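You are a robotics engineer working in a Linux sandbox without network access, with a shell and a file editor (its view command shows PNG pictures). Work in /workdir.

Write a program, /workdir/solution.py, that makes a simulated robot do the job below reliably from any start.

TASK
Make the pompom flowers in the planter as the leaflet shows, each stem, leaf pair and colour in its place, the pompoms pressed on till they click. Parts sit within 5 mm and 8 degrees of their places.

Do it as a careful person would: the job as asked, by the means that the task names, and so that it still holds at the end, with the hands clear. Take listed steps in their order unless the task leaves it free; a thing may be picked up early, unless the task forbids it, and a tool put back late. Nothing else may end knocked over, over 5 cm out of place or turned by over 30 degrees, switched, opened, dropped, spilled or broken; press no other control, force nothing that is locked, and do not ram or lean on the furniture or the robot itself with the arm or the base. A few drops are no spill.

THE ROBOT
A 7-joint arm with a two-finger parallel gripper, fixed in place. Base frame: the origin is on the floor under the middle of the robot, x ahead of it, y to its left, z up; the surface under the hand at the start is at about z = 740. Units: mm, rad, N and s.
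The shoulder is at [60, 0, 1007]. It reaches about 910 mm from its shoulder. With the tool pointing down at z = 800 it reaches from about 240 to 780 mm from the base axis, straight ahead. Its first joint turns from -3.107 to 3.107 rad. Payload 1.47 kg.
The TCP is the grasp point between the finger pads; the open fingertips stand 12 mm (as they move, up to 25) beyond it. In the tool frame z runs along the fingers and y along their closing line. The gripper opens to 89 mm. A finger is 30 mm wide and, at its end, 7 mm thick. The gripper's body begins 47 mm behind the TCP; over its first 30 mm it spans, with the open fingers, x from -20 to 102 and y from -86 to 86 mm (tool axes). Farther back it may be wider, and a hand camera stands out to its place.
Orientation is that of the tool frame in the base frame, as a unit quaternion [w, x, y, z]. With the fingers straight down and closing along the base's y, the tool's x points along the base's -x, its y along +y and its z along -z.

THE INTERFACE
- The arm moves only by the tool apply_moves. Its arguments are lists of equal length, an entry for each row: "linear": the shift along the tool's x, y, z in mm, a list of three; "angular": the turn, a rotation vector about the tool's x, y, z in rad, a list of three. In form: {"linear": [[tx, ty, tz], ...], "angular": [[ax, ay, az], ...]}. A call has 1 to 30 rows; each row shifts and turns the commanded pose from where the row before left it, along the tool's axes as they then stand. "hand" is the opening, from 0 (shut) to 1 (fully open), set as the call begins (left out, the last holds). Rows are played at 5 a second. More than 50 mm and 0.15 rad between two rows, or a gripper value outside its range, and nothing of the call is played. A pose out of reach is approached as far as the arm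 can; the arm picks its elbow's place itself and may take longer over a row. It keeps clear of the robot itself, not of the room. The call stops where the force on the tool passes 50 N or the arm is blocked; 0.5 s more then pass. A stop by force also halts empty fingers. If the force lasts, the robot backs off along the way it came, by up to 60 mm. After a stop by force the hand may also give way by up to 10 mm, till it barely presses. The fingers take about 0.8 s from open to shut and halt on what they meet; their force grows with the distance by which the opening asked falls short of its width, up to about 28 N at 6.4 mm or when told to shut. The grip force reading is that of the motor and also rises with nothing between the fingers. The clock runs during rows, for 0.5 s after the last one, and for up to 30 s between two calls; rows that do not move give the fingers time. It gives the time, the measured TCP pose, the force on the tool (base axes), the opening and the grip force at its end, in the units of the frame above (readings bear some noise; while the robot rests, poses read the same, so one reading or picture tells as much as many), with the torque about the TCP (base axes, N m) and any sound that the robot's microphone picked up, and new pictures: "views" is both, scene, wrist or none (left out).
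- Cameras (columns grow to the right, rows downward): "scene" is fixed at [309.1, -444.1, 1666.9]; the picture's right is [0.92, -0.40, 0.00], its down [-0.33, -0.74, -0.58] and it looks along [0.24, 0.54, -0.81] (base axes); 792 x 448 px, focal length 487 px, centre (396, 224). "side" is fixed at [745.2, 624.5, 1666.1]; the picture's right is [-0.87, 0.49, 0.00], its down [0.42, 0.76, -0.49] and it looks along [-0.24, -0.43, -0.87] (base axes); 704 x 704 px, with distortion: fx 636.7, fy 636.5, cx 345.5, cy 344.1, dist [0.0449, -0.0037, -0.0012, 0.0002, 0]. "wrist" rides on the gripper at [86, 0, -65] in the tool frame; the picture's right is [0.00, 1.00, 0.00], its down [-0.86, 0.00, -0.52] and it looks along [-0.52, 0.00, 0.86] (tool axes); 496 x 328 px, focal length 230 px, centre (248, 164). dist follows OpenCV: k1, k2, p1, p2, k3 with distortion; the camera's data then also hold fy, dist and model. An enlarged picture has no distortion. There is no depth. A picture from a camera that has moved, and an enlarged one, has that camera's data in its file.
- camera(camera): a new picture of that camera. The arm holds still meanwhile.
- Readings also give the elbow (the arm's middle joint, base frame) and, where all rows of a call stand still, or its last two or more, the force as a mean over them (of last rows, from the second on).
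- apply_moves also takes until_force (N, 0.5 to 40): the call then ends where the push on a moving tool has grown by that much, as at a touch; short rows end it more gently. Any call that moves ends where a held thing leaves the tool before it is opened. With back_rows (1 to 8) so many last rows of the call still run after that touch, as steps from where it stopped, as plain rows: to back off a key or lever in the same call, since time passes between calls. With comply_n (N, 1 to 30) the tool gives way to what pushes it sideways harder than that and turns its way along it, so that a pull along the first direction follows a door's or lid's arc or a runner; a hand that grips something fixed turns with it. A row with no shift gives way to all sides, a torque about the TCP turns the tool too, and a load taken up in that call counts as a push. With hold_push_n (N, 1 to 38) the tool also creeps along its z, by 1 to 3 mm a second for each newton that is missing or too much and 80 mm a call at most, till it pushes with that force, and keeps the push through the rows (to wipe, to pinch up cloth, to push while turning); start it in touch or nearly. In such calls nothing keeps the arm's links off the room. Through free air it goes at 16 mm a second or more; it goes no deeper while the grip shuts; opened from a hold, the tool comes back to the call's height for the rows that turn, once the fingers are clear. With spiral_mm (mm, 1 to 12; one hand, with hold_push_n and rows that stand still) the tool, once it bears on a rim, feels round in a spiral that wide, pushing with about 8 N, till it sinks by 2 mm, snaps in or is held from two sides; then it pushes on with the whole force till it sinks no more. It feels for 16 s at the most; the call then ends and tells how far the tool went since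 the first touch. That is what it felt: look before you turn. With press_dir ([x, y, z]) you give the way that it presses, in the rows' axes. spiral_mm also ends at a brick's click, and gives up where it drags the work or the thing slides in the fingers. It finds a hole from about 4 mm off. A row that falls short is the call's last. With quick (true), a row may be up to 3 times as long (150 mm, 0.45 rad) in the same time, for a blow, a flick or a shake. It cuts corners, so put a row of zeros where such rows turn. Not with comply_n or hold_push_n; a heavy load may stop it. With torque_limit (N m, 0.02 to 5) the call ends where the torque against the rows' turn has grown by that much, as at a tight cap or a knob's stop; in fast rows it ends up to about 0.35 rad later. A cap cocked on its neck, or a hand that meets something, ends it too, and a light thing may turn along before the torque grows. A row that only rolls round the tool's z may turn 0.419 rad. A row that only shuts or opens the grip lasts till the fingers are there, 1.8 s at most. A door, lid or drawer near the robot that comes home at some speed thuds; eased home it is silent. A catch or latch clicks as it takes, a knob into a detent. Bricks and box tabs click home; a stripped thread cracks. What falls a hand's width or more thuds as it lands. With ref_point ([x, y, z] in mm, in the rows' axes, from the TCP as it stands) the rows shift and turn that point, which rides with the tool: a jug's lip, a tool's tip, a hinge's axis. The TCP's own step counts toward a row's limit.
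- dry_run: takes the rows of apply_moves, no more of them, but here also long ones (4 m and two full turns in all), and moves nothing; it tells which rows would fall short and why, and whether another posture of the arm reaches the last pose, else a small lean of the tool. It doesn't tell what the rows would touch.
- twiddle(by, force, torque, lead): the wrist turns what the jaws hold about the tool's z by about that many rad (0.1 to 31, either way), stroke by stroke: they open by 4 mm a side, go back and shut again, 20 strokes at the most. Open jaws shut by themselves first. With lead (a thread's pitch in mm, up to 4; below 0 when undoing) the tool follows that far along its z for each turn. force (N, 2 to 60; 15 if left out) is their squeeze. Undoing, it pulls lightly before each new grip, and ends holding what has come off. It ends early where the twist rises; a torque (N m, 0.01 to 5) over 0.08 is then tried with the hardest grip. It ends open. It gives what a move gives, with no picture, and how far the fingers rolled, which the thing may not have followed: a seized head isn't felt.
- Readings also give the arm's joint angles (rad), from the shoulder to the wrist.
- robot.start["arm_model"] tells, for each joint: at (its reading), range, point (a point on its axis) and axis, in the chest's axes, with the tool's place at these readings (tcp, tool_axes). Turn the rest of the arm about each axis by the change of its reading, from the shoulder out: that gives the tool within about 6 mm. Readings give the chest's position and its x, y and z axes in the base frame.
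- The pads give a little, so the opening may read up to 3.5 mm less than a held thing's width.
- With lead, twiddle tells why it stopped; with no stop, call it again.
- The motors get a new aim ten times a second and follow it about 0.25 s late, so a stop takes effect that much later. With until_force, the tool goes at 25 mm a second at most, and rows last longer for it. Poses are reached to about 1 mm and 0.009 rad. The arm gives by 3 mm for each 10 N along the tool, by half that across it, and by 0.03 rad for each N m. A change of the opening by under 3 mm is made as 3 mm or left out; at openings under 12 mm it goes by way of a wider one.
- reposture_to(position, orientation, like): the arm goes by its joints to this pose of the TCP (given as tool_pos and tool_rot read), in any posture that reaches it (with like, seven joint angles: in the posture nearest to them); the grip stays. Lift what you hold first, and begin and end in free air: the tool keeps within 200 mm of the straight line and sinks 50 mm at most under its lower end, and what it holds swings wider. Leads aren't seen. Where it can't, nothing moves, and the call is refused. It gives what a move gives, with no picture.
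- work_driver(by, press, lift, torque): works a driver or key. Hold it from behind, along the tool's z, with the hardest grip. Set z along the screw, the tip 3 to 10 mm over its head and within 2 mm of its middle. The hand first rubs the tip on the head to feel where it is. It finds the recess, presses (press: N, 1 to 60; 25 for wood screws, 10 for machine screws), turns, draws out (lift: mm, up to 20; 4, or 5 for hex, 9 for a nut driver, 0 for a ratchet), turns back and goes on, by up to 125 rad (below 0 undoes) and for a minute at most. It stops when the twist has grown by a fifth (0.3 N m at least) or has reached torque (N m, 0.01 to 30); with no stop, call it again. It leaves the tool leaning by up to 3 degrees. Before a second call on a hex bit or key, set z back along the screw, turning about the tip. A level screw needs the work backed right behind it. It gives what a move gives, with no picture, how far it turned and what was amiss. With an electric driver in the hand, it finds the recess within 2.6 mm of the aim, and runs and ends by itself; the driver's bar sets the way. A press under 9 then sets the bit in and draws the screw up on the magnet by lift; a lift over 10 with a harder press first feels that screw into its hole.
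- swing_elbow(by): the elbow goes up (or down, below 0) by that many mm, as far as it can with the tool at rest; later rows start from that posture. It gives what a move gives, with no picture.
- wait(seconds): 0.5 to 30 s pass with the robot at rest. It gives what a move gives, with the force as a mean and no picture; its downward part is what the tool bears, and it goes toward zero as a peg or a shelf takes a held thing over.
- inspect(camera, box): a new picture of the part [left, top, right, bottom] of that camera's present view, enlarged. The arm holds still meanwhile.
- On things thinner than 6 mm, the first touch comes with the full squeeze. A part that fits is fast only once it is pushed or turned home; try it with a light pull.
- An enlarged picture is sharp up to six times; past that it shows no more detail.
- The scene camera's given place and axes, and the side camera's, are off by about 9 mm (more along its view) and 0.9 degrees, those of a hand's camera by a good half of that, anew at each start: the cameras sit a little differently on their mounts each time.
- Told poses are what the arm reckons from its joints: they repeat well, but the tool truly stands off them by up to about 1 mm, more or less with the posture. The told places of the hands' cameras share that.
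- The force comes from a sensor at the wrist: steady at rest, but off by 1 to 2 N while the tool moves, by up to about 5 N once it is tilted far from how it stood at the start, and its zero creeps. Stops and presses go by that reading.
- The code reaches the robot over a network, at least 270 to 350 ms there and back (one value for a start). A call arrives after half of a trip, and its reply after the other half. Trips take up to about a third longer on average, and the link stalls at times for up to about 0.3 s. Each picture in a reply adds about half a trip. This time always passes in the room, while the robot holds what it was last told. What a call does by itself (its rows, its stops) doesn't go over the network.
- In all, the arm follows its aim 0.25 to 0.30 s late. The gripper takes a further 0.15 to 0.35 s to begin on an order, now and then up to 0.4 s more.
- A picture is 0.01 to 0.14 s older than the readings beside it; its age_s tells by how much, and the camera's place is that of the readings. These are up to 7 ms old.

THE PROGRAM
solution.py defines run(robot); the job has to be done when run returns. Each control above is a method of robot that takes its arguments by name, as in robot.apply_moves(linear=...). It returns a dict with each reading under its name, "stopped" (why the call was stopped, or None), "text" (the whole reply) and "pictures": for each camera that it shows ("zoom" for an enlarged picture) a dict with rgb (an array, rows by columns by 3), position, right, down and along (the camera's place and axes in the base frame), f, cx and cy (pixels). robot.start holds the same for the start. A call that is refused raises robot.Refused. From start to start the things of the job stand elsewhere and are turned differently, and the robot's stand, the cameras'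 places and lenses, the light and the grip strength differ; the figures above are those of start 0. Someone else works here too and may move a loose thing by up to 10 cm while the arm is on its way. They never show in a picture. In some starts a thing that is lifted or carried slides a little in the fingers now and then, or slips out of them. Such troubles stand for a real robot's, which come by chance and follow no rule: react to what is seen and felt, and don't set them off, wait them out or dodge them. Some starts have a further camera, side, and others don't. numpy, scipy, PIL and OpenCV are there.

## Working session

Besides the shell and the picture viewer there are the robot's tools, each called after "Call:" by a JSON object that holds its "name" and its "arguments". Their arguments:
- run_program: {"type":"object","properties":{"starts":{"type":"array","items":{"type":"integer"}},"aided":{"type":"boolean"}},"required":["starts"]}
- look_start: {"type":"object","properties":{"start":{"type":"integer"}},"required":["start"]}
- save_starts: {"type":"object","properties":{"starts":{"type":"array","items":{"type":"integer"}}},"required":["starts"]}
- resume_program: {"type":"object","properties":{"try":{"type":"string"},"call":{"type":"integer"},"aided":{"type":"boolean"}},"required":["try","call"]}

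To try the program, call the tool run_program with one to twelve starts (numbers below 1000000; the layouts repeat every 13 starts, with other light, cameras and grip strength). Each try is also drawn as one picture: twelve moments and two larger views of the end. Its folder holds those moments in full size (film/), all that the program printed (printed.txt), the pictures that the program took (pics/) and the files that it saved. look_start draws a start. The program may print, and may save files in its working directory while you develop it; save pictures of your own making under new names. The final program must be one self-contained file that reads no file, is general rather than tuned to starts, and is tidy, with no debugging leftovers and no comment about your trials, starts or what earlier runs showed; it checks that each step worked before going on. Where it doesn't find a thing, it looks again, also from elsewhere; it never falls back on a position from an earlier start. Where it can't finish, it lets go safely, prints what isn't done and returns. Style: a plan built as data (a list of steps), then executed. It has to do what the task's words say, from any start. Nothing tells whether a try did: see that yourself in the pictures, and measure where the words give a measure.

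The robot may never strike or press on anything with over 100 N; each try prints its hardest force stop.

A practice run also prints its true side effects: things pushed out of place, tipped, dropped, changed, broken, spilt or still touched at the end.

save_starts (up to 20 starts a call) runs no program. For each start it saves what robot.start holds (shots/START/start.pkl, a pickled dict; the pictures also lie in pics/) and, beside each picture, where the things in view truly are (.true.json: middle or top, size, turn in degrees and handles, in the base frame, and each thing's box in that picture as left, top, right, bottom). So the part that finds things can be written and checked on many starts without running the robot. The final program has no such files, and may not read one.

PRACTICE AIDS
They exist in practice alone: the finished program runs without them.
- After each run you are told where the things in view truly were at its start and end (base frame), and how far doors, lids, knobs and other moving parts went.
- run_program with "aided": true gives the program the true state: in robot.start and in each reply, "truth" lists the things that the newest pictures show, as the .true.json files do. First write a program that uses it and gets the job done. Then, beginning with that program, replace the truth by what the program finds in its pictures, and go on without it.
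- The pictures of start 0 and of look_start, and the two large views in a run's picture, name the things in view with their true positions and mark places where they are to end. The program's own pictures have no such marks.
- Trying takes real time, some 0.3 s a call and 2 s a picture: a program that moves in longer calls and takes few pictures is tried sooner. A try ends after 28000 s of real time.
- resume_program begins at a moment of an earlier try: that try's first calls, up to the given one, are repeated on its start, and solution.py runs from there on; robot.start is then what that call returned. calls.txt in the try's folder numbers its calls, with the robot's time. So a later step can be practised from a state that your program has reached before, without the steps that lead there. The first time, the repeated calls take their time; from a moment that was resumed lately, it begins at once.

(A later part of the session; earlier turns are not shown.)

```bash
cd /workdir && ls && wc -l src/* && cat mk.sh && cat src/p1_geometry.py src/p2_arm.py
```

```text
dev_collect.py
dev_common.py
dev_exp1.py
dev_exp2.py
dev_exp3.py
dev_leaflet.py
dev_log.py
dev_stress.py
e1.py
e2.py
e3.py
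e4.py
e5.py
e6.py
e7.py
e8.py
e9.py
ed.py
explore_head.py
lg.sh
lib.py
mk.sh
mont.py
pics
pomp.pkl
res.py
rp.py
runs
shots
solution.py
src
start0
t1.py
t10.py
t11.py
t12.py
t13.py
t14.py
t15.py
t16.py
t17.py
t18.py
t2.py
t20.py
t21.py
t22.py
t23.py
t24.py
t25.py
t26.py
t27.py
t28.py
t29.py
t3.py
t30.py
t31.py
t32.py
t33.py
t34.py
t35.py
t36.py
t37.py
t38.py
t39.py
t4.py
t40.py
t41.py
t42.py
t43.py
t44.py
t45.py
t46.py
t47.py
t48.py
t49.py
t5.py
t50.py
t51.py
t52.py
t53.py
t54.py
t6.py
t7.py
t8.py
t9.py
v
   264 src/p1_geometry.py
   354 src/p2_arm.py
   241 src/p3_kit.py
   101 src/p4_fitting.py
   350 src/p5_finding.py
   352 src/p6_scene.py
   206 src/p7_planning.py
   152 src/p8_hand.py
   249 src/p9_build.py
  2269 total
#!/bin/bash
# mk.sh [dev files]: builds solution.py
cd /workdir; cat src/p*.py "$@" > solution.py; python -c "import solution" && python -m pyflakes solution.py 2>/dev/null | head
"""Builds the pompom flowers of the leaflet in the planter.

Everything is found with the hand camera, which is first calibrated on the planter's holes.
Units are mm, rad and N; poses are 4 x 4 matrices in the base frame unless said otherwise.
"""
from collections import Counter
from dataclasses import dataclass, replace
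from functools import cache, cached_property
from itertools import accumulate, combinations, cycle, product

import cv2
import numpy as np
from scipy import ndimage
from scipy.optimize import least_squares
from scipy.spatial.transform import Rotation

# ---------------------------------------------------------------- geometry

X, Y, UP = np.eye(3)
DEG = np.pi / 180


def unit(v):
    v = np.asarray(v, float)
    return v / np.linalg.norm(v, axis=-1, keepdims=True)


def norm(v):
    return np.linalg.norm(v, axis=-1)


def turn(rotvec):
    return Rotation.from_rotvec(rotvec).as_matrix()


def rotvec(R):
    return Rotation.from_matrix(R).as_rotvec()


def angle_between(a, b):
    return np.arccos(np.clip(np.sum(unit(a) * unit(b), axis=-1), -1, 1))


def wrap(angle, period=2 * np.pi):
    return (angle + period / 2) % period - period / 2


def heading(angle):
    angle = np.asarray(angle, float)
    return np.stack([np.cos(angle), np.sin(angle), 0 * angle], axis=-1)


def azimuth(v):
    v = np.asarray(v, float)
    return np.arctan2(v[..., 1], v[..., 0])


def pose(R=np.eye(3), p=(0, 0, 0)):
    R, p = np.asarray(R, float), np.asarray(p, float)
    T = np.zeros(np.broadcast_shapes(R.shape[:-2], p.shape[:-1]) + (4, 4))
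    T[..., :3, :3], T[..., :3, 3], T[..., 3, 3] = R, p, 1
    return T


def inv(T):
    return np.linalg.inv(T)


def apply(T, points):
    """Points (n x 3, or one) carried by one pose or by each of several."""
    points = np.asarray(points, float)
    if points.ndim == 1:
        return T[..., :3, :3] @ points + T[..., :3, 3]
    return points @ np.swapaxes(T[..., :3, :3], -1, -2) + T[..., None, :3, 3]


def shifted(T, by):
    T = T.copy()
    T[..., :3, 3] += by
    return T


def nudged(T, step):
    """T shifted by step[:3] and turned about its own origin by step[3:], both in outer axes."""
    return pose(turn(step[3:6]) @ T[:3, :3], T[:3, 3] + step[:3])


def swing(a, b):
    """The least turn that takes direction a to direction b."""
    axis = np.cross(unit(a), unit(b))
    if norm(axis) < 1e-9:
        axis = np.cross(a, X if abs(unit(a)[0]) < 0.9 else Y)
    return turn(unit(axis) * angle_between(a, b))


def axes_along(z):
    """Axes for a round part that points along z, with x level."""
    x = unit(np.cross(z, UP)) if abs(z[2]) < 0.99999 else X
    return np.array([x, np.cross(z, x), z]).T


def between(A, B, count):
    """count poses on the straight way from A (left out) to B."""
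    s = np.arange(1, count + 1)[:, None] / count
    R = A[:3, :3] @ turn(s * rotvec(A[:3, :3].T @ B[:3, :3]))
    return pose(R, A[:3, 3] + s * (B[:3, 3] - A[:3, 3]))


def hand_down(spin, lean=(0, 0, 0)):
    """Tool axes with the fingers down and the camera's side towards azimuth spin, then leant."""
    return turn(lean) @ turn(np.multiply.outer(spin, UP)) @ np.diag([1.0, -1.0, -1.0])


class Trouble(Exception):
    """An attempt went wrong; the text says how."""


# ---------------------------------------------------------------- the arm's kinematics

class Kinematics:
    """Forward and inverse kinematics, for many postures at once."""

    def __init__(self, start):
        model = start["arm_model"]
        self.at = np.array(model["at"])
        self.points = np.array(model["point"]) + start["chest position"]
        self.axes = unit(model["axis"])
        axes = Rotation.from_matrix(np.array(model["tool_axes"]).T).as_matrix()
        self.tool = pose(axes, np.add(model["tcp"], start["chest position"]))
        self.shoulder = self.points[0]
        # Postures are kept off the joints' ends, the stretched elbow and the overturned wrist.
        self.low = np.array([-2.4, -1.2, -1.6, 0.52, -2.0, -0.3, -2.8])
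        self.high = np.array([2.4, 1.75, 1.6, 2.85, 2.0, 2.75, 2.8])

    def forward(self, q):
        """Tool poses, and each joint's point and axis."""
        q = np.atleast_2d(q)
        T = pose(p=np.zeros((len(q), 3)))
        points, axes = [], []
        for j in range(7):
            points.append(apply(T, self.points[j]))
            axes.append(T[:, :3, :3] @ self.axes[j])
            R = turn(np.outer(q[:, j] - self.at[j], self.axes[j]))
            T = T @ pose(R, self.points[j] - R @ self.points[j])
        return T @ self.tool, np.stack(points, 1), np.stack(axes, 1)

    def inverse(self, targets, seed=None):
        """Elbow-up postures for the target poses, and which of them are good."""
        targets = targets.reshape(-1, 4, 4)
        if seed is None:
            bearing = azimuth(apply(targets, [0, 0, -200]) - self.shoulder)
            q = np.tile([0, 0.3, 0, 1.6, 0, 1.25, 0.0], (len(targets), 1))
            upright = targets[:, :3, 0] - targets[:, :3, 2] * (
                targets[:, 2, 0] / (targets[:, 2, 2] - 1.001))[:, None]
            q[:, 0], q[:, 6] = bearing, wrap(bearing - azimuth(upright))
        else:
            q = np.broadcast_to(seed, (len(targets), 7)).copy()
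        for _ in range(22):
            T, points, axes = self.forward(q)
            miss = np.hstack([(targets[:, :3, 3] - T[:, :3, 3]) / 300,
                              rotvec(targets[:, :3, :3] @ np.swapaxes(T[:, :3, :3], 1, 2))])
            J = np.concatenate([np.cross(axes, T[:, None, :3, 3] - points) / 300, axes], 2)
            J_t, J = J, np.swapaxes(J, 1, 2)
            rest = np.zeros_like(q)
            rest[:, 2] = -0.3 * q[:, 2]
            rhs = miss[..., None] - J @ rest[..., None]
            step = (J_t @ np.linalg.solve(J @ J_t + 1e-3 * np.eye(6), rhs))[..., 0] + rest
            q += step / np.maximum(1, np.abs(step).max(1, keepdims=True) / 0.4)
            q[:, 3] = np.maximum(q[:, 3], 0.45)
        if seed is None:
            q[:, 6] = wrap(q[:, 6])
        return q, (norm(miss) < 0.004) & self.allowed(q)

    def allowed(self, q):
        """With the wrist nearly straight, the forearm's roll adds to the hand's."""
        roll = q[:, 6] + q[:, 4] * np.cos(q[:, 5])
        return np.all((q > self.low) & (q < self.high), axis=1) & (np.abs(roll) < self.high[6])

    def balls(self, q):
        """Centres and radii of balls that cover the wrist and the forearm."""
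        _, points, axes = self.forward(q)
        elbow, wrist, flange = points[:, 3], points[:, 5], points[:, 6]
        knuckle = flange - 90 * axes[:, 6]
        centres = [flange - 40 * axes[:, 6], knuckle, wrist, (wrist + knuckle) / 2]
        centres += [wrist + s * (elbow - wrist) for s in (0.2, 0.4, 0.6, 0.8, 1.0)]
        return np.stack(centres, 1), np.array([50, 60, 80, 80, 75, 75, 80, 90, 100.0])


# ---------------------------------------------------------------- shapes, for keeping clear

FULL_OPEN = 89.0


def fingertip(opening):
    """How far the fingertips stand beyond the TCP at an opening."""
    return np.sqrt(55.0 ** 2 - (35.5 - (FULL_OPEN - opening) / 2) ** 2) - 30.0


def grid(xs, ys, zs, radius):
    return np.stack(np.meshgrid(xs, ys, zs, [radius]), -1).reshape(-1, 4)


def finger_balls(opening):
    """Balls (x, y, z, radius; tool frame) over both fingers."""
    y, tip = opening / 2, fingertip(opening)
    across = np.linspace(-14.5, 14.5, 7)
    one = np.vstack([grid(across, [y + 1, y + 6], [tip - 1], 1),
                     grid(across, [y + 3.5], tip - np.array([6, 12, 19, 26, 33]), 3.5),
                     grid([-5, 5], [y + 8], tip - np.array([12, 20, 28, 36]), 4.5)])
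    return np.vstack([one, one * [1, -1, 1, 1]])


def body_balls(opening):
    """Balls over the fingers' links, the gripper's body and the camera, with some room to spare."""
    y, tip = opening / 2, fingertip(opening)
    link = np.vstack([grid([-8, 8], [y + 9], [tip - 44], 13), grid([-7, 7], [y + 25], [tip - 59], 15),
                      grid([-5, 5], [y + 34], [tip - 73], 18), grid([0], [y + 18], [tip - 90], 18)])
    return np.vstack([
        link, link * [1, -1, 1, 1],
        grid([-12, 0, 12], np.linspace(-42, 42, 7), [-57], 14),
        grid([-10, 10], np.linspace(-36, 36, 5), [-80], 22),
        grid([-7, 7], [-26, 0, 26], [-108, -138], 34), grid([0], [0], [-175], 58),
        grid([-41], [0], [-96, -113], 22),
        [[89, 0, -72, 24], [70, 0, -92, 14], [55, 0, -108, 14]]])


def hand_balls(opening):
    return np.vstack([finger_balls(opening), body_balls(opening)])


def balls_in_view(opening):
    """Those of the hand's balls that its camera may see."""
    balls = hand_balls(opening)
    return balls[balls[:, 2] > -50]


@dataclass
class Solid:
    """A box with rounded edges: a ball, a rod or a slab, by its sizes."""
    pose: np.ndarray
    half: tuple
    radius: float = 0.0

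    @property
    def corners(self):
        return apply(self.pose, grid(*np.outer(np.add(self.half, self.radius), [-1, 1]), 0)[:, :3])

    def distance(self, points):
        outside = np.abs((points - self.pose[:3, 3]) @ self.pose[:3, :3]) - self.half
        return norm(np.maximum(outside, 0)) + np.minimum(outside.max(-1), 0) - self.radius


def clearance(poses, balls, solids, enough=30.0):
    """For each pose, the least gap (up to enough) between the balls that ride on it and the solids."""
    poses = poses.reshape(-1, 4, 4)
    gaps = np.full(len(poses), float(enough))
    middle = (balls[:, :3].min(0) + balls[:, :3].max(0)) / 2
    extent = (norm(balls[:, :3] - middle) + balls[:, 3]).max()
    centres, middles = apply(poses, balls[:, :3]), apply(poses, middle)
    for solid in solids:
        near = solid.distance(middles) < extent + gaps
        if near.any():
            gaps[near] = np.minimum(gaps[near], (solid.distance(centres[near]) - balls[:, 3]).min(1))
    return gaps


# ---------------------------------------------------------------- moving the arm

TABLE = 740.0
SKY = 950.0     # no part of the kit stands higher
MIDDLE = np.array([480.0, 0.0, TABLE])
NO_LOAD = np.zeros((0, 4))
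STILL = {"linear": [[0, 0, 0]], "angular": [[0, 0, 0]]}


class Arm:
    """Moves the tool. Every move is reckoned from the pose last read."""

    def __init__(self, robot, obstacles):
        self.robot, self.obstacles = robot, obstacles
        self.kinematics = Kinematics(robot.start)
        self.load = NO_LOAD
        self.snaps = 0
        self.note(robot.start)

    def note(self, reply):
        w, x, y, z = reply["tool_rot"]
        self.pose = pose(Rotation.from_quat([x, y, z, w]).as_matrix(), reply["tool_pos"])
        self.joints = np.array(reply["joint angles"])
        self.opening = reply["opening"]
        self.snaps += any(line.startswith("heard") and ("snap" in line or "click" in line)
                          for line in reply["text"].splitlines())
        return reply

    def play(self, path, **options):
        """Runs through the poses of path, a row each, till a call is stopped."""
        steps = inv(np.concatenate([self.pose[None], path[:-1]])) @ path
        for part in np.array_split(steps, -(-len(steps) // 30)):
            reply = self.note(self.robot.apply_moves(
                linear=part[:, :3, 3].tolist(), angular=rotvec(part[:, :3, :3]).tolist(), **options))
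            if reply["stopped"]:
                break
        return reply

    def line(self, target, step=30.0, **options):
        gap = inv(self.pose) @ target
        rows = np.ceil(max(norm(gap[:3, 3]) / step, norm(rotvec(gap[:3, :3])) / 0.13, 1))
        return self.play(between(self.pose, target, int(rows)), **options)

    def shift(self, by, step=30.0, **options):
        return self.line(shifted(self.pose, by), step, **options)

    def jaws(self, opening):
        """Drives the fingers to an opening and gives the one they come to."""
        self.note(self.robot.apply_moves(hand=float(np.clip(opening / FULL_OPEN, 0, 1)), **STILL))
        for _ in range(4):
            before = self.opening
            self.note(self.robot.apply_moves(**STILL))
            if abs(self.opening - before) < 0.3:
                break
        return self.opening

    def gaps(self, poses, postures, opening=None, solids=None, enough=60.0):
        """The room left round hand, load and forearm at each pose."""
        solids = self.obstacles() if solids is None else solids
        balls = np.vstack([hand_balls(self.opening if opening is None else opening), self.load])
        return np.minimum(clearance(poses, balls, solids, enough), self.forearm_gaps(postures, solids))

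    def forearm_gaps(self, postures, solids):
        centres, radii = self.kinematics.balls(postures)
        return np.min([(solid.distance(centres) - radii).min(1) for solid in solids], axis=0)

    def lowest(self, poses):
        """The height of the lowest point of hand and load at each pose."""
        balls = np.vstack([hand_balls(self.opening), self.load])
        return (apply(poses, balls[:, :3])[..., 2] - balls[:, 3]).min(-1)

    def above(self, T, height):
        """The pose that far over T, or as far as the arm reaches."""
        poses = pose(T[:3, :3], T[:3, 3] + np.outer(np.linspace(height, 0, 25), UP))
        return poses[self.kinematics.inverse(poses)[1].argmax()]

    def climb(self, T, q, height, retreat):
        """Poses and postures from T straight up to that height, then by retreat towards the open middle
        of the table. Where the arm doesn't reach that, it draws in."""
        poses, postures = [T], [q]
        inward = -unit((T[:3, 3] - self.kinematics.shoulder) * [1, 1, 0])
        for way in (max(0.0, height - T[2, 3]) * UP, retreat * unit((MIDDLE - T[:3, 3]) * [1, 1, 0])):
            if norm(way) > 3:
                ends = np.array([shifted(poses[-1], way + pull * inward) for pull in (0, 30, 60, 100, 150, 220, -60, -120)])
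                found, good = self.kinematics.inverse(ends, postures[-1])
                if good.any():
                    rows = int(norm((ends[good.argmax()] - poses[-1])[:3, 3]) / 30) + 1
                    poses += list(between(poses[-1], ends[good.argmax()], rows))
                    postures += list(np.linspace(postures[-1], found[good.argmax()], rows + 1)[1:])
        return np.array(poses), np.array(postures)

    def crossing(self, a, b):
        """Poses and postures, a row apart, between two postures on the straight way in joint space."""
        probe = self.kinematics.forward(np.linspace(a, b, 13))[0]
        steps = inv(probe[:-1]) @ probe[1:]
        rows = 12 * max(norm(steps[:, :3, 3]).max() / 40, norm(rotvec(steps[:, :3, :3])).max() / 0.125)
        postures = np.linspace(a, b, int(rows) + 3)[1:-1]
        return self.kinematics.forward(postures)[0], postures

    def posture(self):
        """The elbow-up posture nearest to the present one, with the upper arm the usual way round."""
        q = self.joints.copy()
        if abs(q[2]) > np.pi / 2:
            q[:3] = wrap(q[0] + np.pi), -q[1], wrap(q[2] + np.pi)
        return self.kinematics.inverse(self.pose, q)[0][0]

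    def way_to(self, target):
        """Poses that lead to the target with room to spare: over everything, unless the target is near.
        A load is carried no higher than need be, so that it can't fall far."""
        goal, good = self.kinematics.inverse(target)
        if not good[0]:
            raise Trouble("a pose is out of reach")
        here, goal = self.posture(), goal[0]
        ends = np.array([self.pose, target])
        room = self.gaps(ends, np.array([here, goal]))
        high = SKY + (ends[:, 2, 3] - self.lowest(ends)).max()
        near = norm((target - self.pose)[:2, 3]) < 60 and np.abs(goal - here)[6] < 0.8
        best = (-np.inf, None)
        low = [high - 135, high - 90, high - 45] if len(self.load) else []
        heights = [ends[:, 2, 3].max()] * int(near) + low + [high, high + 50, high + 100, high - 50]
        for retreat, height in product((0, 130), heights):
            up, down = self.climb(self.pose, here, height, retreat), self.climb(target, goal, height, retreat)
            legs = zip(up, self.crossing(up[1][-1], down[1][-1]), down)
            path, postures = (np.concatenate([first[1:], middle, last[::-1]]) for first, middle, last in legs)
            way = np.cumsum(norm(np.diff(path[:, :3, 3], axis=0, prepend=self.pose[None, :3, 3])))
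            wanted = np.minimum(40, np.minimum(room[0] + 0.1 * way, room[1] + 0.1 * (way[-1] - way)) - 4)
            gaps = self.gaps(path, postures)
            spare = (gaps - wanted).min() - 100 * (gaps.min() < min(room.min() - 4, 6))
            best = max(best, (spare, path), key=lambda b: b[0])
            if spare >= 0:
                break
        if best[0] < -60:
            raise Trouble("no clear way")
        return np.concatenate([best[1], [target] * 2])

    def raise_elbow(self):
        """Left to itself the elbow drifts aside, towards the things in the room."""
        elbows = self.kinematics.forward([self.joints, self.posture()])[1][:, 3]
        if norm(elbows[0] - elbows[1]) > 70 and elbows[0, 2] < elbows[1, 2] - 8:
            self.note(self.robot.swing_elbow(by=float(elbows[1, 2] - elbows[0, 2])))

    def follow(self, path):
        """Plays a path through free air. Coming down among things, it feels its way."""
        rising = np.cumprod(np.diff(path[:, 2, 3], prepend=self.pose[2, 3]) > 15) > 0
        free = np.flatnonzero(np.r_[True, rising | (self.lowest(path) > SKY - 25)])[-1]
        for part, options in ((path[:free], {}), (path[free:], {"until_force": 12})):
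            if len(part):
                self.raise_elbow()
                if stopped := self.play(part, **options)["stopped"]:
                    raise Trouble("stopped on the way: " + stopped)
        if norm(self.pose[:3, 3] - path[-1, :3, 3]) > 12:
            raise Trouble("fell short of a pose")

    def travel(self, target):
        """Takes the tool to a pose. An upper arm that has turned over is first stood up and turned back."""
        if abs(self.joints[2]) > 2.0:
            bearing, roll = np.clip(self.posture()[[0, 6]], [-0.7, -2], [0.7, 2])
            home = self.kinematics.forward([bearing, 0, 0, 1.5, 0, 1.64, roll])[0][0]
            self.follow(self.way_to(home))
            self.square_up(home)
        self.follow(self.way_to(target))

    def ease(self, point, target):
        """Brings a point of the tool frame down to 2 mm over the target. The arm ignores corrections
        under a millimetre, so these ride on short steps down."""
        for height, gain in ((8, 1.0), (5, 0.6), (2, 0.5)):
            miss = target + height * UP - apply(self.pose, point)
            if stopped := self.shift(miss * [gain, gain, 1], 5, until_force=6)["stopped"]:
                return stopped
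        return None

    def square_up(self, target):
        """Changes to the elbow-up posture at a pose high over the table."""
        x, y, z, w = Rotation.from_matrix(target[:3, :3]).as_quat()
        like = self.kinematics.inverse(target)[0][0]
        self.note(self.robot.reposture_to(position=target[:3, 3].tolist(), orientation=[w, x, y, z],
                                          like=like.tolist()))


# ---------------------------------------------------------------- pictures

def sample(image, pixels):
    """The image's values at the pixels, interpolated."""
    flat = np.asarray(pixels, np.float32).reshape(-1, 2)
    rows = np.resize(flat, (len(flat) // 1024 + 1, min(max(len(flat), 1), 1024), 2))
    values = cv2.remap(image, rows, None, cv2.INTER_LINEAR, borderMode=cv2.BORDER_REPLICATE)
    return values.reshape(-1, *image.shape[2:])[:len(flat)].reshape(np.shape(pixels)[:-1] + image.shape[2:])


def carried(T, balls):
    return np.hstack([apply(T, balls[:, :3]), balls[:, 3:]])


@dataclass
class View:
    """A picture with its camera. The camera's frame is right, down, along."""
    rgb: np.ndarray
    told: np.ndarray
    f: float
    centre: np.ndarray
    pose: np.ndarray
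    blind: np.ndarray = None    # where the hand and its load hide the table

    @classmethod
    def of(cls, picture, correction=np.eye(4)):
        axes = np.array([picture["right"], picture["down"], picture["along"]]).T
        told = pose(Rotation.from_matrix(axes).as_matrix(), picture["position"])
        centre = np.array([picture["cx"], picture["cy"]]) - 0.5
        return cls(np.asarray(picture["rgb"]), told, picture["f"], centre, told @ correction)

    @cached_property
    def smooth(self):
        return cv2.GaussianBlur(self.rgb.astype(np.float32), (0, 0), 0.8)

    @property
    def place(self):
        return self.pose[:3, 3]

    @property
    def size(self):
        return np.array(self.rgb.shape[1::-1])

    def project(self, points):
        local = (np.asarray(points, float) - self.place) @ self.pose[:3, :3]
        return self.centre + self.f * local[..., :2] / np.maximum(local[..., 2:], 1.0)

    def scale(self, point):
        """Pixels per mm at a point."""
        return self.f / ((np.asarray(point) - self.place) @ self.pose[:3, 2])

    def ray(self, pixels):
        flat = (np.asarray(pixels, float) - self.centre) / self.f
        return unit(np.concatenate([flat, np.ones_like(flat[..., :1])], -1) @ self.pose[:3, :3].T)

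    def at_height(self, pixels, z):
        rays = self.ray(pixels)
        return self.place + rays * (z - self.place[2]) / np.minimum(rays[..., 2:], -1e-3)

    def shows(self, points, border=0.0):
        pixels = self.project(points)
        inside = np.all((pixels >= border) & (pixels <= self.size - 1 - border), axis=-1)
        return inside if self.blind is None else inside & (sample(self.blind, pixels) < 0.5)

    def hidden(self, points, solids):
        """Which of the points lie in or behind one of the solids."""
        towards = unit(self.place - points)
        way = points + np.multiply.outer([0, 12, 28, 50, 80, 120], towards)
        return np.any([np.zeros(way.shape[1:-1], bool)] + [solid.distance(way).min(0) < 0 for solid in solids], 0)

    def blot(self, balls):
        """A mask of the balls (base frame) as this picture would show them."""
        mask = np.zeros(self.rgb.shape[:2], np.float32)
        balls = balls[(balls[:, :3] - self.place) @ self.pose[:3, 2] > 30]
        for pixel, radius in zip(self.project(balls[:, :3]), balls[:, 3] * self.scale(balls[:, :3])):
            cv2.circle(mask, tuple(int(round(v)) for v in pixel), int(radius + 1), 1, -1)
        return mask

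    def without(self, things, margin):
        """This view, blind also where it would show the things."""
        balls = [carried(thing.pose, thing.kind.balls + [0, 0, 0, margin]) for thing in things]
        return replace(self, blind=np.maximum(self.blind, self.blot(np.vstack([NO_LOAD] + balls))))


def from_above(azimuths, elevations):
    """Directions that rise by each of the elevations towards each of the azimuths."""
    return np.vstack([heading(np.atleast_1d(azimuths)) * np.cos(e) + UP * np.sin(e) for e in np.atleast_1d(elevations)])


class Eye:
    """The hand camera: where to take it for a look, and its enlarged pictures."""

    def __init__(self, arm):
        self.arm = arm
        self.correction = np.eye(4)
        self.lens = View.of(arm.robot.camera(camera="wrist")["pictures"]["wrist"])
        self.told_mount = inv(arm.pose) @ self.lens.told

    @property
    def mount(self):
        """The camera's pose in the tool frame."""
        return self.told_mount @ self.correction

    def in_the_way(self):
        return np.vstack([balls_in_view(self.arm.opening), self.arm.load])

    def view_of(self, picture):
        view = View.of(picture, self.correction)
        view.blind = view.blot(carried(self.arm.pose, self.in_the_way() + [0, 0, 0, 2]))
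        return view

    def picture(self):
        return self.view_of(self.arm.robot.camera(camera="wrist")["pictures"]["wrist"])

    def enlarged(self, corner, size):
        box = np.r_[corner, corner + size].round().astype(int).tolist()
        return self.view_of(self.arm.robot.inspect(camera="wrist", box=box)["pictures"]["zoom"])

    def quarters(self):
        """Four enlarged pictures that overlap and make up the whole one."""
        return [self.enlarged(self.lens.size * corner, self.lens.size * 0.55) for corner in product((0, 0.45), repeat=2)]

    def close_up(self, points, border):
        """An enlarged picture that shows the points with border mm round them."""
        points, lens = np.atleast_2d(points), replace(self.lens, pose=self.arm.pose @ self.mount)
        pixels, spare = lens.project(points) + 0.5, border * lens.scale(points)[:, None]
        low, high = np.clip([(pixels - spare).min(0), (pixels + spare).max(0)], 0, lens.size)
        size = lens.size * np.clip(((high - low) / lens.size).max(), 1 / 6, 1)
        corner = np.clip((low + high - size) / 2, 0, lens.size - size)
        return self.enlarged(corner, size)

    def sees(self, points, radius, balls):
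        """Which of the points are in the picture and clear of the balls (all in the tool frame)."""
        seen = apply(inv(self.mount), points)
        size = radius / norm(seen)
        flat = seen[:, :2] / np.maximum(seen[:, 2:], 1.0)
        balls = carried(inv(self.mount), balls)
        apart = np.arccos(np.clip(unit(seen) @ unit(balls[:, :3]).T, -1, 1)) - balls[:, 3] / norm(balls[:, :3])
        inside = np.all(np.abs(flat) < self.lens.centre / self.lens.f - 1.25 * size[:, None], 1)
        return inside & (apart.min(1) > size + 0.03)

    def viewpoint(self, point, radius, places, blockers=(), solids=None, axes=None):
        """The tool pose nearest at hand that puts the camera at one of the places, with a free view
        of the ball at point, room to the solids and, if given, one of those axes. None if there is none."""
        arm, mount = self.arm, self.mount
        ways = np.linspace(point + radius * unit(places - point), places, 40)
        room = np.linspace(min(0.7 * radius, 20), 2, 40)[:, None]
        places = places[np.all([np.ones(len(places))] + [(s.distance(ways) > room).all(0) for s in blockers], 0)]
        if axes is None:
            outward = np.cross(unit((point - arm.kinematics.shoulder) * [1, 1, 0]), UP)
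            across = np.cross(UP, outward)
            leans = [0 * UP, 0.3 * outward, 0.6 * outward, -0.4 * outward, 0.45 * across, -0.45 * across]
            axes = np.concatenate([hand_down(np.arange(0, 360, 20) * DEG, lean) for lean in leans])
        tools = pose(axes[None], places[:, None] - axes @ mount[:3, 3]).reshape(-1, 4, 4)
        tools = tools[self.sees(apply(inv(tools), point), radius, self.in_the_way())]
        if not len(tools):
            return None
        postures, good = arm.kinematics.inverse(tools)
        askew = angle_between((tools @ mount)[:, :3, 2], point - (tools @ mount)[:, :3, 3])
        cost = np.abs(postures - arm.joints) @ [2, 2, 1, 1, 1, 1, 0.6] + 1.5 * askew + 3 * (postures[:, 5] < 0.35)
        order = np.flatnonzero(good)[np.argsort(cost[good])]
        for batch in np.array_split(order, len(order) // 25 + 1):
            if len(batch) and (roomy := arm.gaps(tools[batch], postures[batch], solids=solids) > 22).any():
                return tools[batch[roomy.argmax()]]
        return None

    def look(self, point, radius, places, **options):
        """Goes and takes an enlarged picture of the ball at point; None if it can't be seen so."""
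        target = self.viewpoint(point, radius, places, **options)
        if target is None:
            return None
        self.arm.travel(target)
        return self.close_up(point, radius)
```

```bash
cd /workdir && cat src/p3_kit.py src/p4_fitting.py
```

```text
# ---------------------------------------------------------------- the kit's shapes

HOLE_PITCH, HOLE_DEPTH, HOLE_RADIUS = 62.0, 24.0, 5.3
PLANTER_HEIGHT = 50.0
POMPOM_RADIUS, FLUFF_RADIUS = 20.7, 22.6    # as felt and as seen
SOCKET_DEPTH = 13.7     # also the length of a stem's tip
CLICK_STROKE = 2.0


def lathe(profile):
    """Points on a body of revolution about z, given as (radius, height) pairs."""
    ring = heading(np.arange(24) * 15 * DEG)
    return np.vstack([radius * ring + z * UP for radius, z in profile])


def globe(count):
    """Directions spread evenly all round."""
    k = np.arange(count)
    z = 1 - (2 * k + 1) / count
    return heading(2.39996 * k) * np.sqrt(1 - z * z)[:, None] + z[:, None] * UP


def block(half, centre):
    return Solid(pose(p=centre), half)


def rod(x, y, low, high, radius):
    return Solid(pose(p=[x, y, (low + high) / 2]), (0, 0, max(0, (high - low) / 2 - radius)), radius)


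@dataclass(eq=False)
class Kind:
    """A kind of thing, in its own frame: z is up once it is in its place."""
    name: str
    solids: list        # what the hand keeps clear of
    pieces: list        # convex point sets that make its outline
    balls: np.ndarray = None    # what cover it when it is carried
    length: float = 0.0
    shoulder: float = 0.0

    @cached_property
    def points(self):
        return np.vstack(self.pieces)

    @cached_property
    def middle(self):
        return (self.points.min(0) + self.points.max(0)) / 2

    @cached_property
    def radius(self):
        return norm(self.points - self.middle).max()


@dataclass(eq=False)
class Thing:
    kind: Kind
    pose: np.ndarray
    doubt: float = 6.0  # how far off the pose may be

    @property
    def centre(self):
        return apply(self.pose, self.kind.middle)

    @property
    def points(self):
        return apply(self.pose, self.kind.points)

    @property
    def tilt(self):
        return angle_between(self.pose[:3, 2], UP)

    @property
    def solids(self):
        return [Solid(self.pose @ solid.pose, solid.half, solid.radius) for solid in self.kind.solids]

    def distance(self, points):
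        return np.min([solid.distance(points) for solid in self.solids], axis=0)


def stem_kind(name, length, shoulder):
    """A stem stands on its origin: a thick foot up to the shoulder, a shaft, and a thin tip."""
    neck = length - SOCKET_DEPTH
    pieces = [lathe([(4.0, 0), (4.9, 0.9), (4.9, shoulder)]), lathe([(3.9, shoulder), (3.9, neck)]),
              lathe([(2.95, neck), (2.95, length - 1.2), (1.8, length)])]
    solids = [rod(0, 0, 0, shoulder + 3, 5), rod(0, 0, shoulder - 4, length + 1, 4)]
    balls = grid([0], [0], np.linspace(5, length - 4, 20), 5)
    return Kind(name, solids, pieces, balls, length, shoulder)


def leaf_kind():
    """A leaf pair stands on its hub; the two blades rise along x and -x."""
    hub = lathe([(7.0, 0), (8.1, 1.5), (8.5, 2.6), (8.5, 11.4), (8.1, 12.5), (7.0, 14)])
    root = pose(turn(-0.49 * Y), [8.36, 0, 6.47])
    widths = zip([0, 2, 4.2, 7, 9.8, 13.2, 16.8, 20.4, 24.4, 28], [2.5, 4.6, 6.3, 7.7, 8.4, 8.3, 7.2, 5.4, 2.7, 0])
    blade = np.vstack([grid([x], [-y, y], [-1.4, 1.4], 0)[:, :3] for x, y in widths])
    roots = [root, pose(turn(np.pi * UP)) @ root]
    solids = [Solid(pose(p=[0, 0, 7]), (3, 3, 1.5), 5.5)]
    solids += [Solid(T @ pose(p=[x, 0, 0]), half, 1.4) for T in roots
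               for x, half in ((11, (8, 7, 0)), (23, (3.6, 2.5, 0)))]
    balls = [[0, 0, 7, 8]] + [[side * x, 0, z, r] for side in (1, -1)
                              for x, z, r in ((15, 10, 7), (23, 14, 7), (31, 18.5, 3))]
    return Kind("leaf pair", solids, [hub] + [apply(T, blade) for T in roots], np.array(balls), 14.0)


def pompom_kind(colour):
    """A pompom's origin is the mouth of its socket, which points down."""
    middle = 20.0 * UP
    return Kind(colour + " pompom", [Solid(pose(p=middle), (0, 0, 0), POMPOM_RADIUS)],
                [middle + FLUFF_RADIUS * globe(900)], np.array([[*middle, FLUFF_RADIUS]]), 40.7)


def board_kind(name, pegs, rails=()):
    slab = block((105, 145, 3), [0, 0, 3])
    solids = [slab, *rails]
    for x, y in pegs:
        solids += [Solid(pose(p=[x, y, 9.5]), (1.5, 1.5, 0), 4.7), rod(x, y, 8, 21, 2.8)]
    return Kind(name, solids, [slab.corners])


def planter_kind():
    """The planter's origin is the middle of its top; its row of holes runs along x. It tapers downward."""
    top, bottom = block((155, 41, 0), [0, 0, 0]), block((148.5, 34.5, 0), [0, 0, -PLANTER_HEIGHT])
    body = block((155, 41, PLANTER_HEIGHT / 2), [0, 0, -PLANTER_HEIGHT / 2])
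    return Kind("planter", [body], [np.vstack([top.corners, bottom.corners])])


def leaflet_kind():
    """The leaflet's origin is the middle of its lower edge; it leans back towards x."""
    stand = Solid(pose(turn(27 * DEG * Y)) @ pose(p=[85, 0, 150]), (88, 214, 153))
    return Kind("leaflet", [stand], [stand.corners])


SHORT, MEDIUM, LONG = STEMS = (stem_kind("short stem", 89.3, 45.0), stem_kind("medium stem", 122.3, 58.5),
                               stem_kind("long stem", 155.3, 71.5))
LEAF = leaf_kind()
BLUE, PINK, RED, ORANGE, YELLOW = POMPOMS = tuple(map(pompom_kind, ("blue", "pink", "red", "orange", "yellow")))
PLANTER, LEAFLET = planter_kind(), leaflet_kind()
PEGS = {"stem board": [(-42, y) for y in (-105, -35, 35, 105)],
        "pompom board": [(50, -95), (50, 0), (50, 95), (-50, -95), (-50, 60)]}
BOARDS = (board_kind("stem board", PEGS["stem board"], [block((14, 128, 11), [60, 0, 17])]),
          board_kind("pompom board", PEGS["pompom board"]))


# ---------------------------------------------------------------- the leaflet's plan

@dataclass(eq=False)
class Step:
    """Puts a part in its place. Holes count from -2, at the left end of the row, to 2."""
    kind: Kind
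    hole: int
    yaw: float = 0.0    # of a leaf pair: degrees from the row, anticlockwise seen from above

    def __str__(self):
        return f"{self.kind.name} at hole {self.hole + 3}"

    @property
    def stem(self):
        """The step that plants this flower's stem."""
        return next(step for step in PLAN if step.hole == self.hole and step.kind in STEMS)

    @property
    def stroke(self):
        """How far the part goes into its hole, or over its stem's end."""
        stem = self.stem.kind
        return HOLE_DEPTH if self.kind in STEMS else stem.length - stem.shoulder if self.kind is LEAF else SOCKET_DEPTH

    @property
    def place(self):
        """The part's pose in the planter's frame."""
        entry = 0.0 if self.kind in STEMS else self.stem.kind.length - HOLE_DEPTH
        return pose(turn(self.yaw * DEG * UP), [HOLE_PITCH * self.hole, 0, entry - self.stroke])


PANELS = [
    [Step(SHORT, 0)],
    [Step(MEDIUM, -2), Step(MEDIUM, 2)],
    [Step(LONG, -1), Step(LONG, 1)],
    [Step(LEAF, -2, 35), Step(LEAF, 2, 35), Step(LEAF, -1, -35), Step(LEAF, 1, -35)],
    [Step(BLUE, 0)],
    [Step(YELLOW, -2), Step(ORANGE, 2)],
    [Step(PINK, -1), Step(RED, 1)],
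]
PLAN = [step for panel in PANELS for step in panel]


# ---------------------------------------------------------------- the kit's colours

# Log red/green and log blue/green, less those of the table.
TINTS = {BLUE: (-0.46, 0.81), PINK: (0.84, 0.46), RED: (1.8, 0.35), ORANGE: (0.86, -1.08), YELLOW: (0.42, -1.58)}
BEAD_TINT = np.array([0.3, -0.22])


def chroma(rgb):
    logs = np.log(rgb + 4)
    return logs[..., ::2] - logs[..., 1:2]


class Palette:
    """Tells things by their colour against the table's, which takes out the camera's cast."""

    def __init__(self, views):
        self.table_chroma = np.median(np.vstack([chroma(view.smooth)[:200, 100:400].reshape(-1, 2)
                                                 for view in views]), axis=0)

    def tint(self, rgb):
        return chroma(rgb) - self.table_chroma

    def green(self, view):
        return (self.tint(view.smooth).max(-1) < -0.17).astype(np.float32)

    def vivid(self, view):
        """Pompoms: strong colours other than green and brown."""
        red, blue = np.moveaxis(self.tint(view.smooth), -1, 0)
        mask = (blue > 0.42) | (red > 0.3) & ((blue > 0.25) | (red - blue > 1.1)) | (red > 0) & (blue < -0.75)
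        return (mask & (view.smooth.max(-1) > 14)).astype(np.float32)

    def table(self, view):
        return (np.abs(self.tint(view.smooth).sum(-1)) < 0.1).astype(np.float32)

    def plain(self, view):
        """White and wooden things. Sunlight makes white look warm, but also bright."""
        red, blue = np.moveaxis(self.tint(view.smooth), -1, 0)
        light, table = view.smooth.mean(-1), self.table(view) > 0
        bright = light > 1.4 * np.median(light[table] if table.any() else light)
        plain = (red + blue > 0.1) & (self.vivid(view) == 0)
        warm = red - blue > 0.2 + 0.15 * bright
        return (plain & ~warm).astype(np.float32), (plain & warm).astype(np.float32)

    def white(self, view):
        return self.plain(view)[0]

    def wood(self, view):
        return self.plain(view)[1]

    def pompom_of(self, rgb):
        """The kind of pompom that has this mean colour."""
        tint = complex(*self.tint(rgb))
        ratios = {kind: np.log(tint / complex(*known)) for kind, known in TINTS.items()}
        return min(ratios, key=lambda kind: np.hypot(ratios[kind].real / 2, ratios[kind].imag))


# ---------------------------------------------------------------- fitting shapes to pictures

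def outline(view, T, pieces, spacing):
    """Points (the shape's frame) about spacing mm apart on the silhouette of a shape made of
    convex pieces, and the silhouette's outward normals in the picture."""
    hulls = []
    for piece in pieces:
        pixels = view.project(apply(T, piece))
        order = cv2.convexHull(pixels.astype(np.float32), returnPoints=False)[:, 0]
        edges = np.roll(pixels[order], -1, 0) - pixels[order]
        lengths = norm(edges) + 1e-9
        hulls.append((piece[order], pixels[order], lengths, edges[:, ::-1] * [1, -1] / lengths[:, None]))
    step = spacing * np.clip(view.scale(apply(T, pieces[0].mean(0))), 0.1, 30)
    points, normals = [], []
    for i, (corners, _, lengths, outward) in enumerate(hulls):
        ends = np.cumsum(lengths)
        marks = np.arange(step / 2, ends[-1], step)
        k = np.searchsorted(ends, marks)
        share = 1 - (ends[k] - marks) / lengths[k]
        spots = corners[k] + share[:, None] * (corners[(k + 1) % len(corners)] - corners[k])
        pixels = view.project(apply(T, spots))
        free = np.ones(len(spots), bool)
        for j, (_, rim, _, rim_normals) in enumerate(hulls):
            if j != i:
                free &= (pixels @ rim_normals.T - np.sum(rim * rim_normals, 1)).max(1) > 0.1 * step
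        points.append(spots[free])
        normals.append(outward[k][free])
    return np.vstack(points), np.vstack(normals)


def edge_offsets(view, mask, pixels, normals, reach):
    """How far along each normal the nearest way out of the mask lies (infinite: not within reach)."""
    steps = np.arange(-int(reach) - 1, int(reach) + 2.0)
    inside = sample(mask, pixels[:, None] + steps[:, None] * normals[:, None]) > 0.5
    middles = steps[:-1] + 0.5
    away = np.where(inside[:, :-1] & ~inside[:, 1:], np.abs(middles), np.inf)
    rough = middles[away.argmin(1)]
    fine = np.arange(-2.5, 3.0, 0.5)
    colours = sample(view.smooth, pixels[:, None] + (rough[:, None] + fine)[..., None] * normals[:, None])
    change = np.maximum(0, np.einsum("nkc,nc->nk", np.diff(colours, axis=1), colours[:, -1] - colours[:, 0]))
    weights = change ** 2 + 1e-9
    offsets = rough + weights @ (fine[:-1] + 0.25) / weights.sum(1)
    return np.where(np.isfinite(away.min(1)), offsets, np.inf)


@dataclass
class Fit:
    pose: np.ndarray
    misses: np.ndarray  # for each point of the outline in view, its distance to an edge, in bands
    sides: np.ndarray   # and which of four ways the outline faces there
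    length: float       # of the outline in view

    @property
    def share(self):
        """How much of the outline in view lies on an edge."""
        return np.sum(self.misses < 1.5) / max(len(self.misses), 20)

    @property
    def quality(self):
        """Like the share, but a close fit counts for more, and a short side as much as a long one."""
        weights = 1 / (np.bincount(self.sides)[self.sides] + 3)
        return weights @ (1 / (1 + self.misses ** 2)) / max(weights.sum(), 1)


def fit_shape(sights, pieces, T, reach=6.0, trust=(20, 20, 20, 1, 1, 1), spacing=1.5, band=0.5, rounds=12,
              frame=None, blockers=()):
    """Moves a shape from the pose T till its outline lies on the masks' edges.

    sights: (view, mask) pairs. An edge is first sought within reach, in the end within band.
    trust: how far T may be off along and about the axes of frame (the base's, at the shape's middle).
    Outline that blockers hide is left out."""
    if frame is None:
        frame = pose(p=apply(T, np.vstack(pieces)).mean(0))
    first, moved, stiffness = inv(frame) @ T, np.eye(4), np.diag(np.asarray(trust, float) ** -2)
    for round_no in range(rounds + 1):
        T, width = frame @ moved @ first, max(band, reach * 0.65 ** round_no)
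        rows, misses, sides = [np.zeros((0, 6))], [np.zeros(0)], [np.zeros(0, int)]
        for view, mask in sights:
            points, normals = outline(view, T, pieces, spacing)
            points = apply(T, points)
            shown = view.shows(points, 2) & ~view.hidden(points, blockers)
            points, normals = points[shown], normals[shown]
            if not len(points):
                continue
            pixels, scale = view.project(points), view.scale(points)
            flat = np.sum(normals * (pixels - view.centre), 1, keepdims=True) / view.f
            outward = np.hstack([normals, -flat]) @ view.pose[:3, :3].T @ frame[:3, :3]
            levers = apply(inv(frame), points) - moved[:3, 3]
            rows.append(np.hstack([outward, np.cross(levers, outward)]))
            misses.append(edge_offsets(view, mask, pixels, normals, 2 * width * scale.mean() + 1) / scale)
            sides.append(np.round(azimuth(normals) / (90 * DEG)).astype(int) % 4)
        miss = np.concatenate(misses)
        if round_no == rounds:
            return Fit(T, np.abs(miss) / band, np.concatenate(sides), len(miss) * spacing)
        J, miss = np.vstack(rows)[np.isfinite(miss)], miss[np.isfinite(miss)]
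        weights = spacing / 3 / width ** 2 / (1 + (2 * miss / width) ** 2)
        pull = stiffness @ np.r_[moved[:3, 3], rotvec(moved[:3, :3])]
        step = np.linalg.solve(J.T @ (J * weights[:, None]) + stiffness, J.T @ (weights * miss) - pull)
        moved = nudged(moved, step)
```

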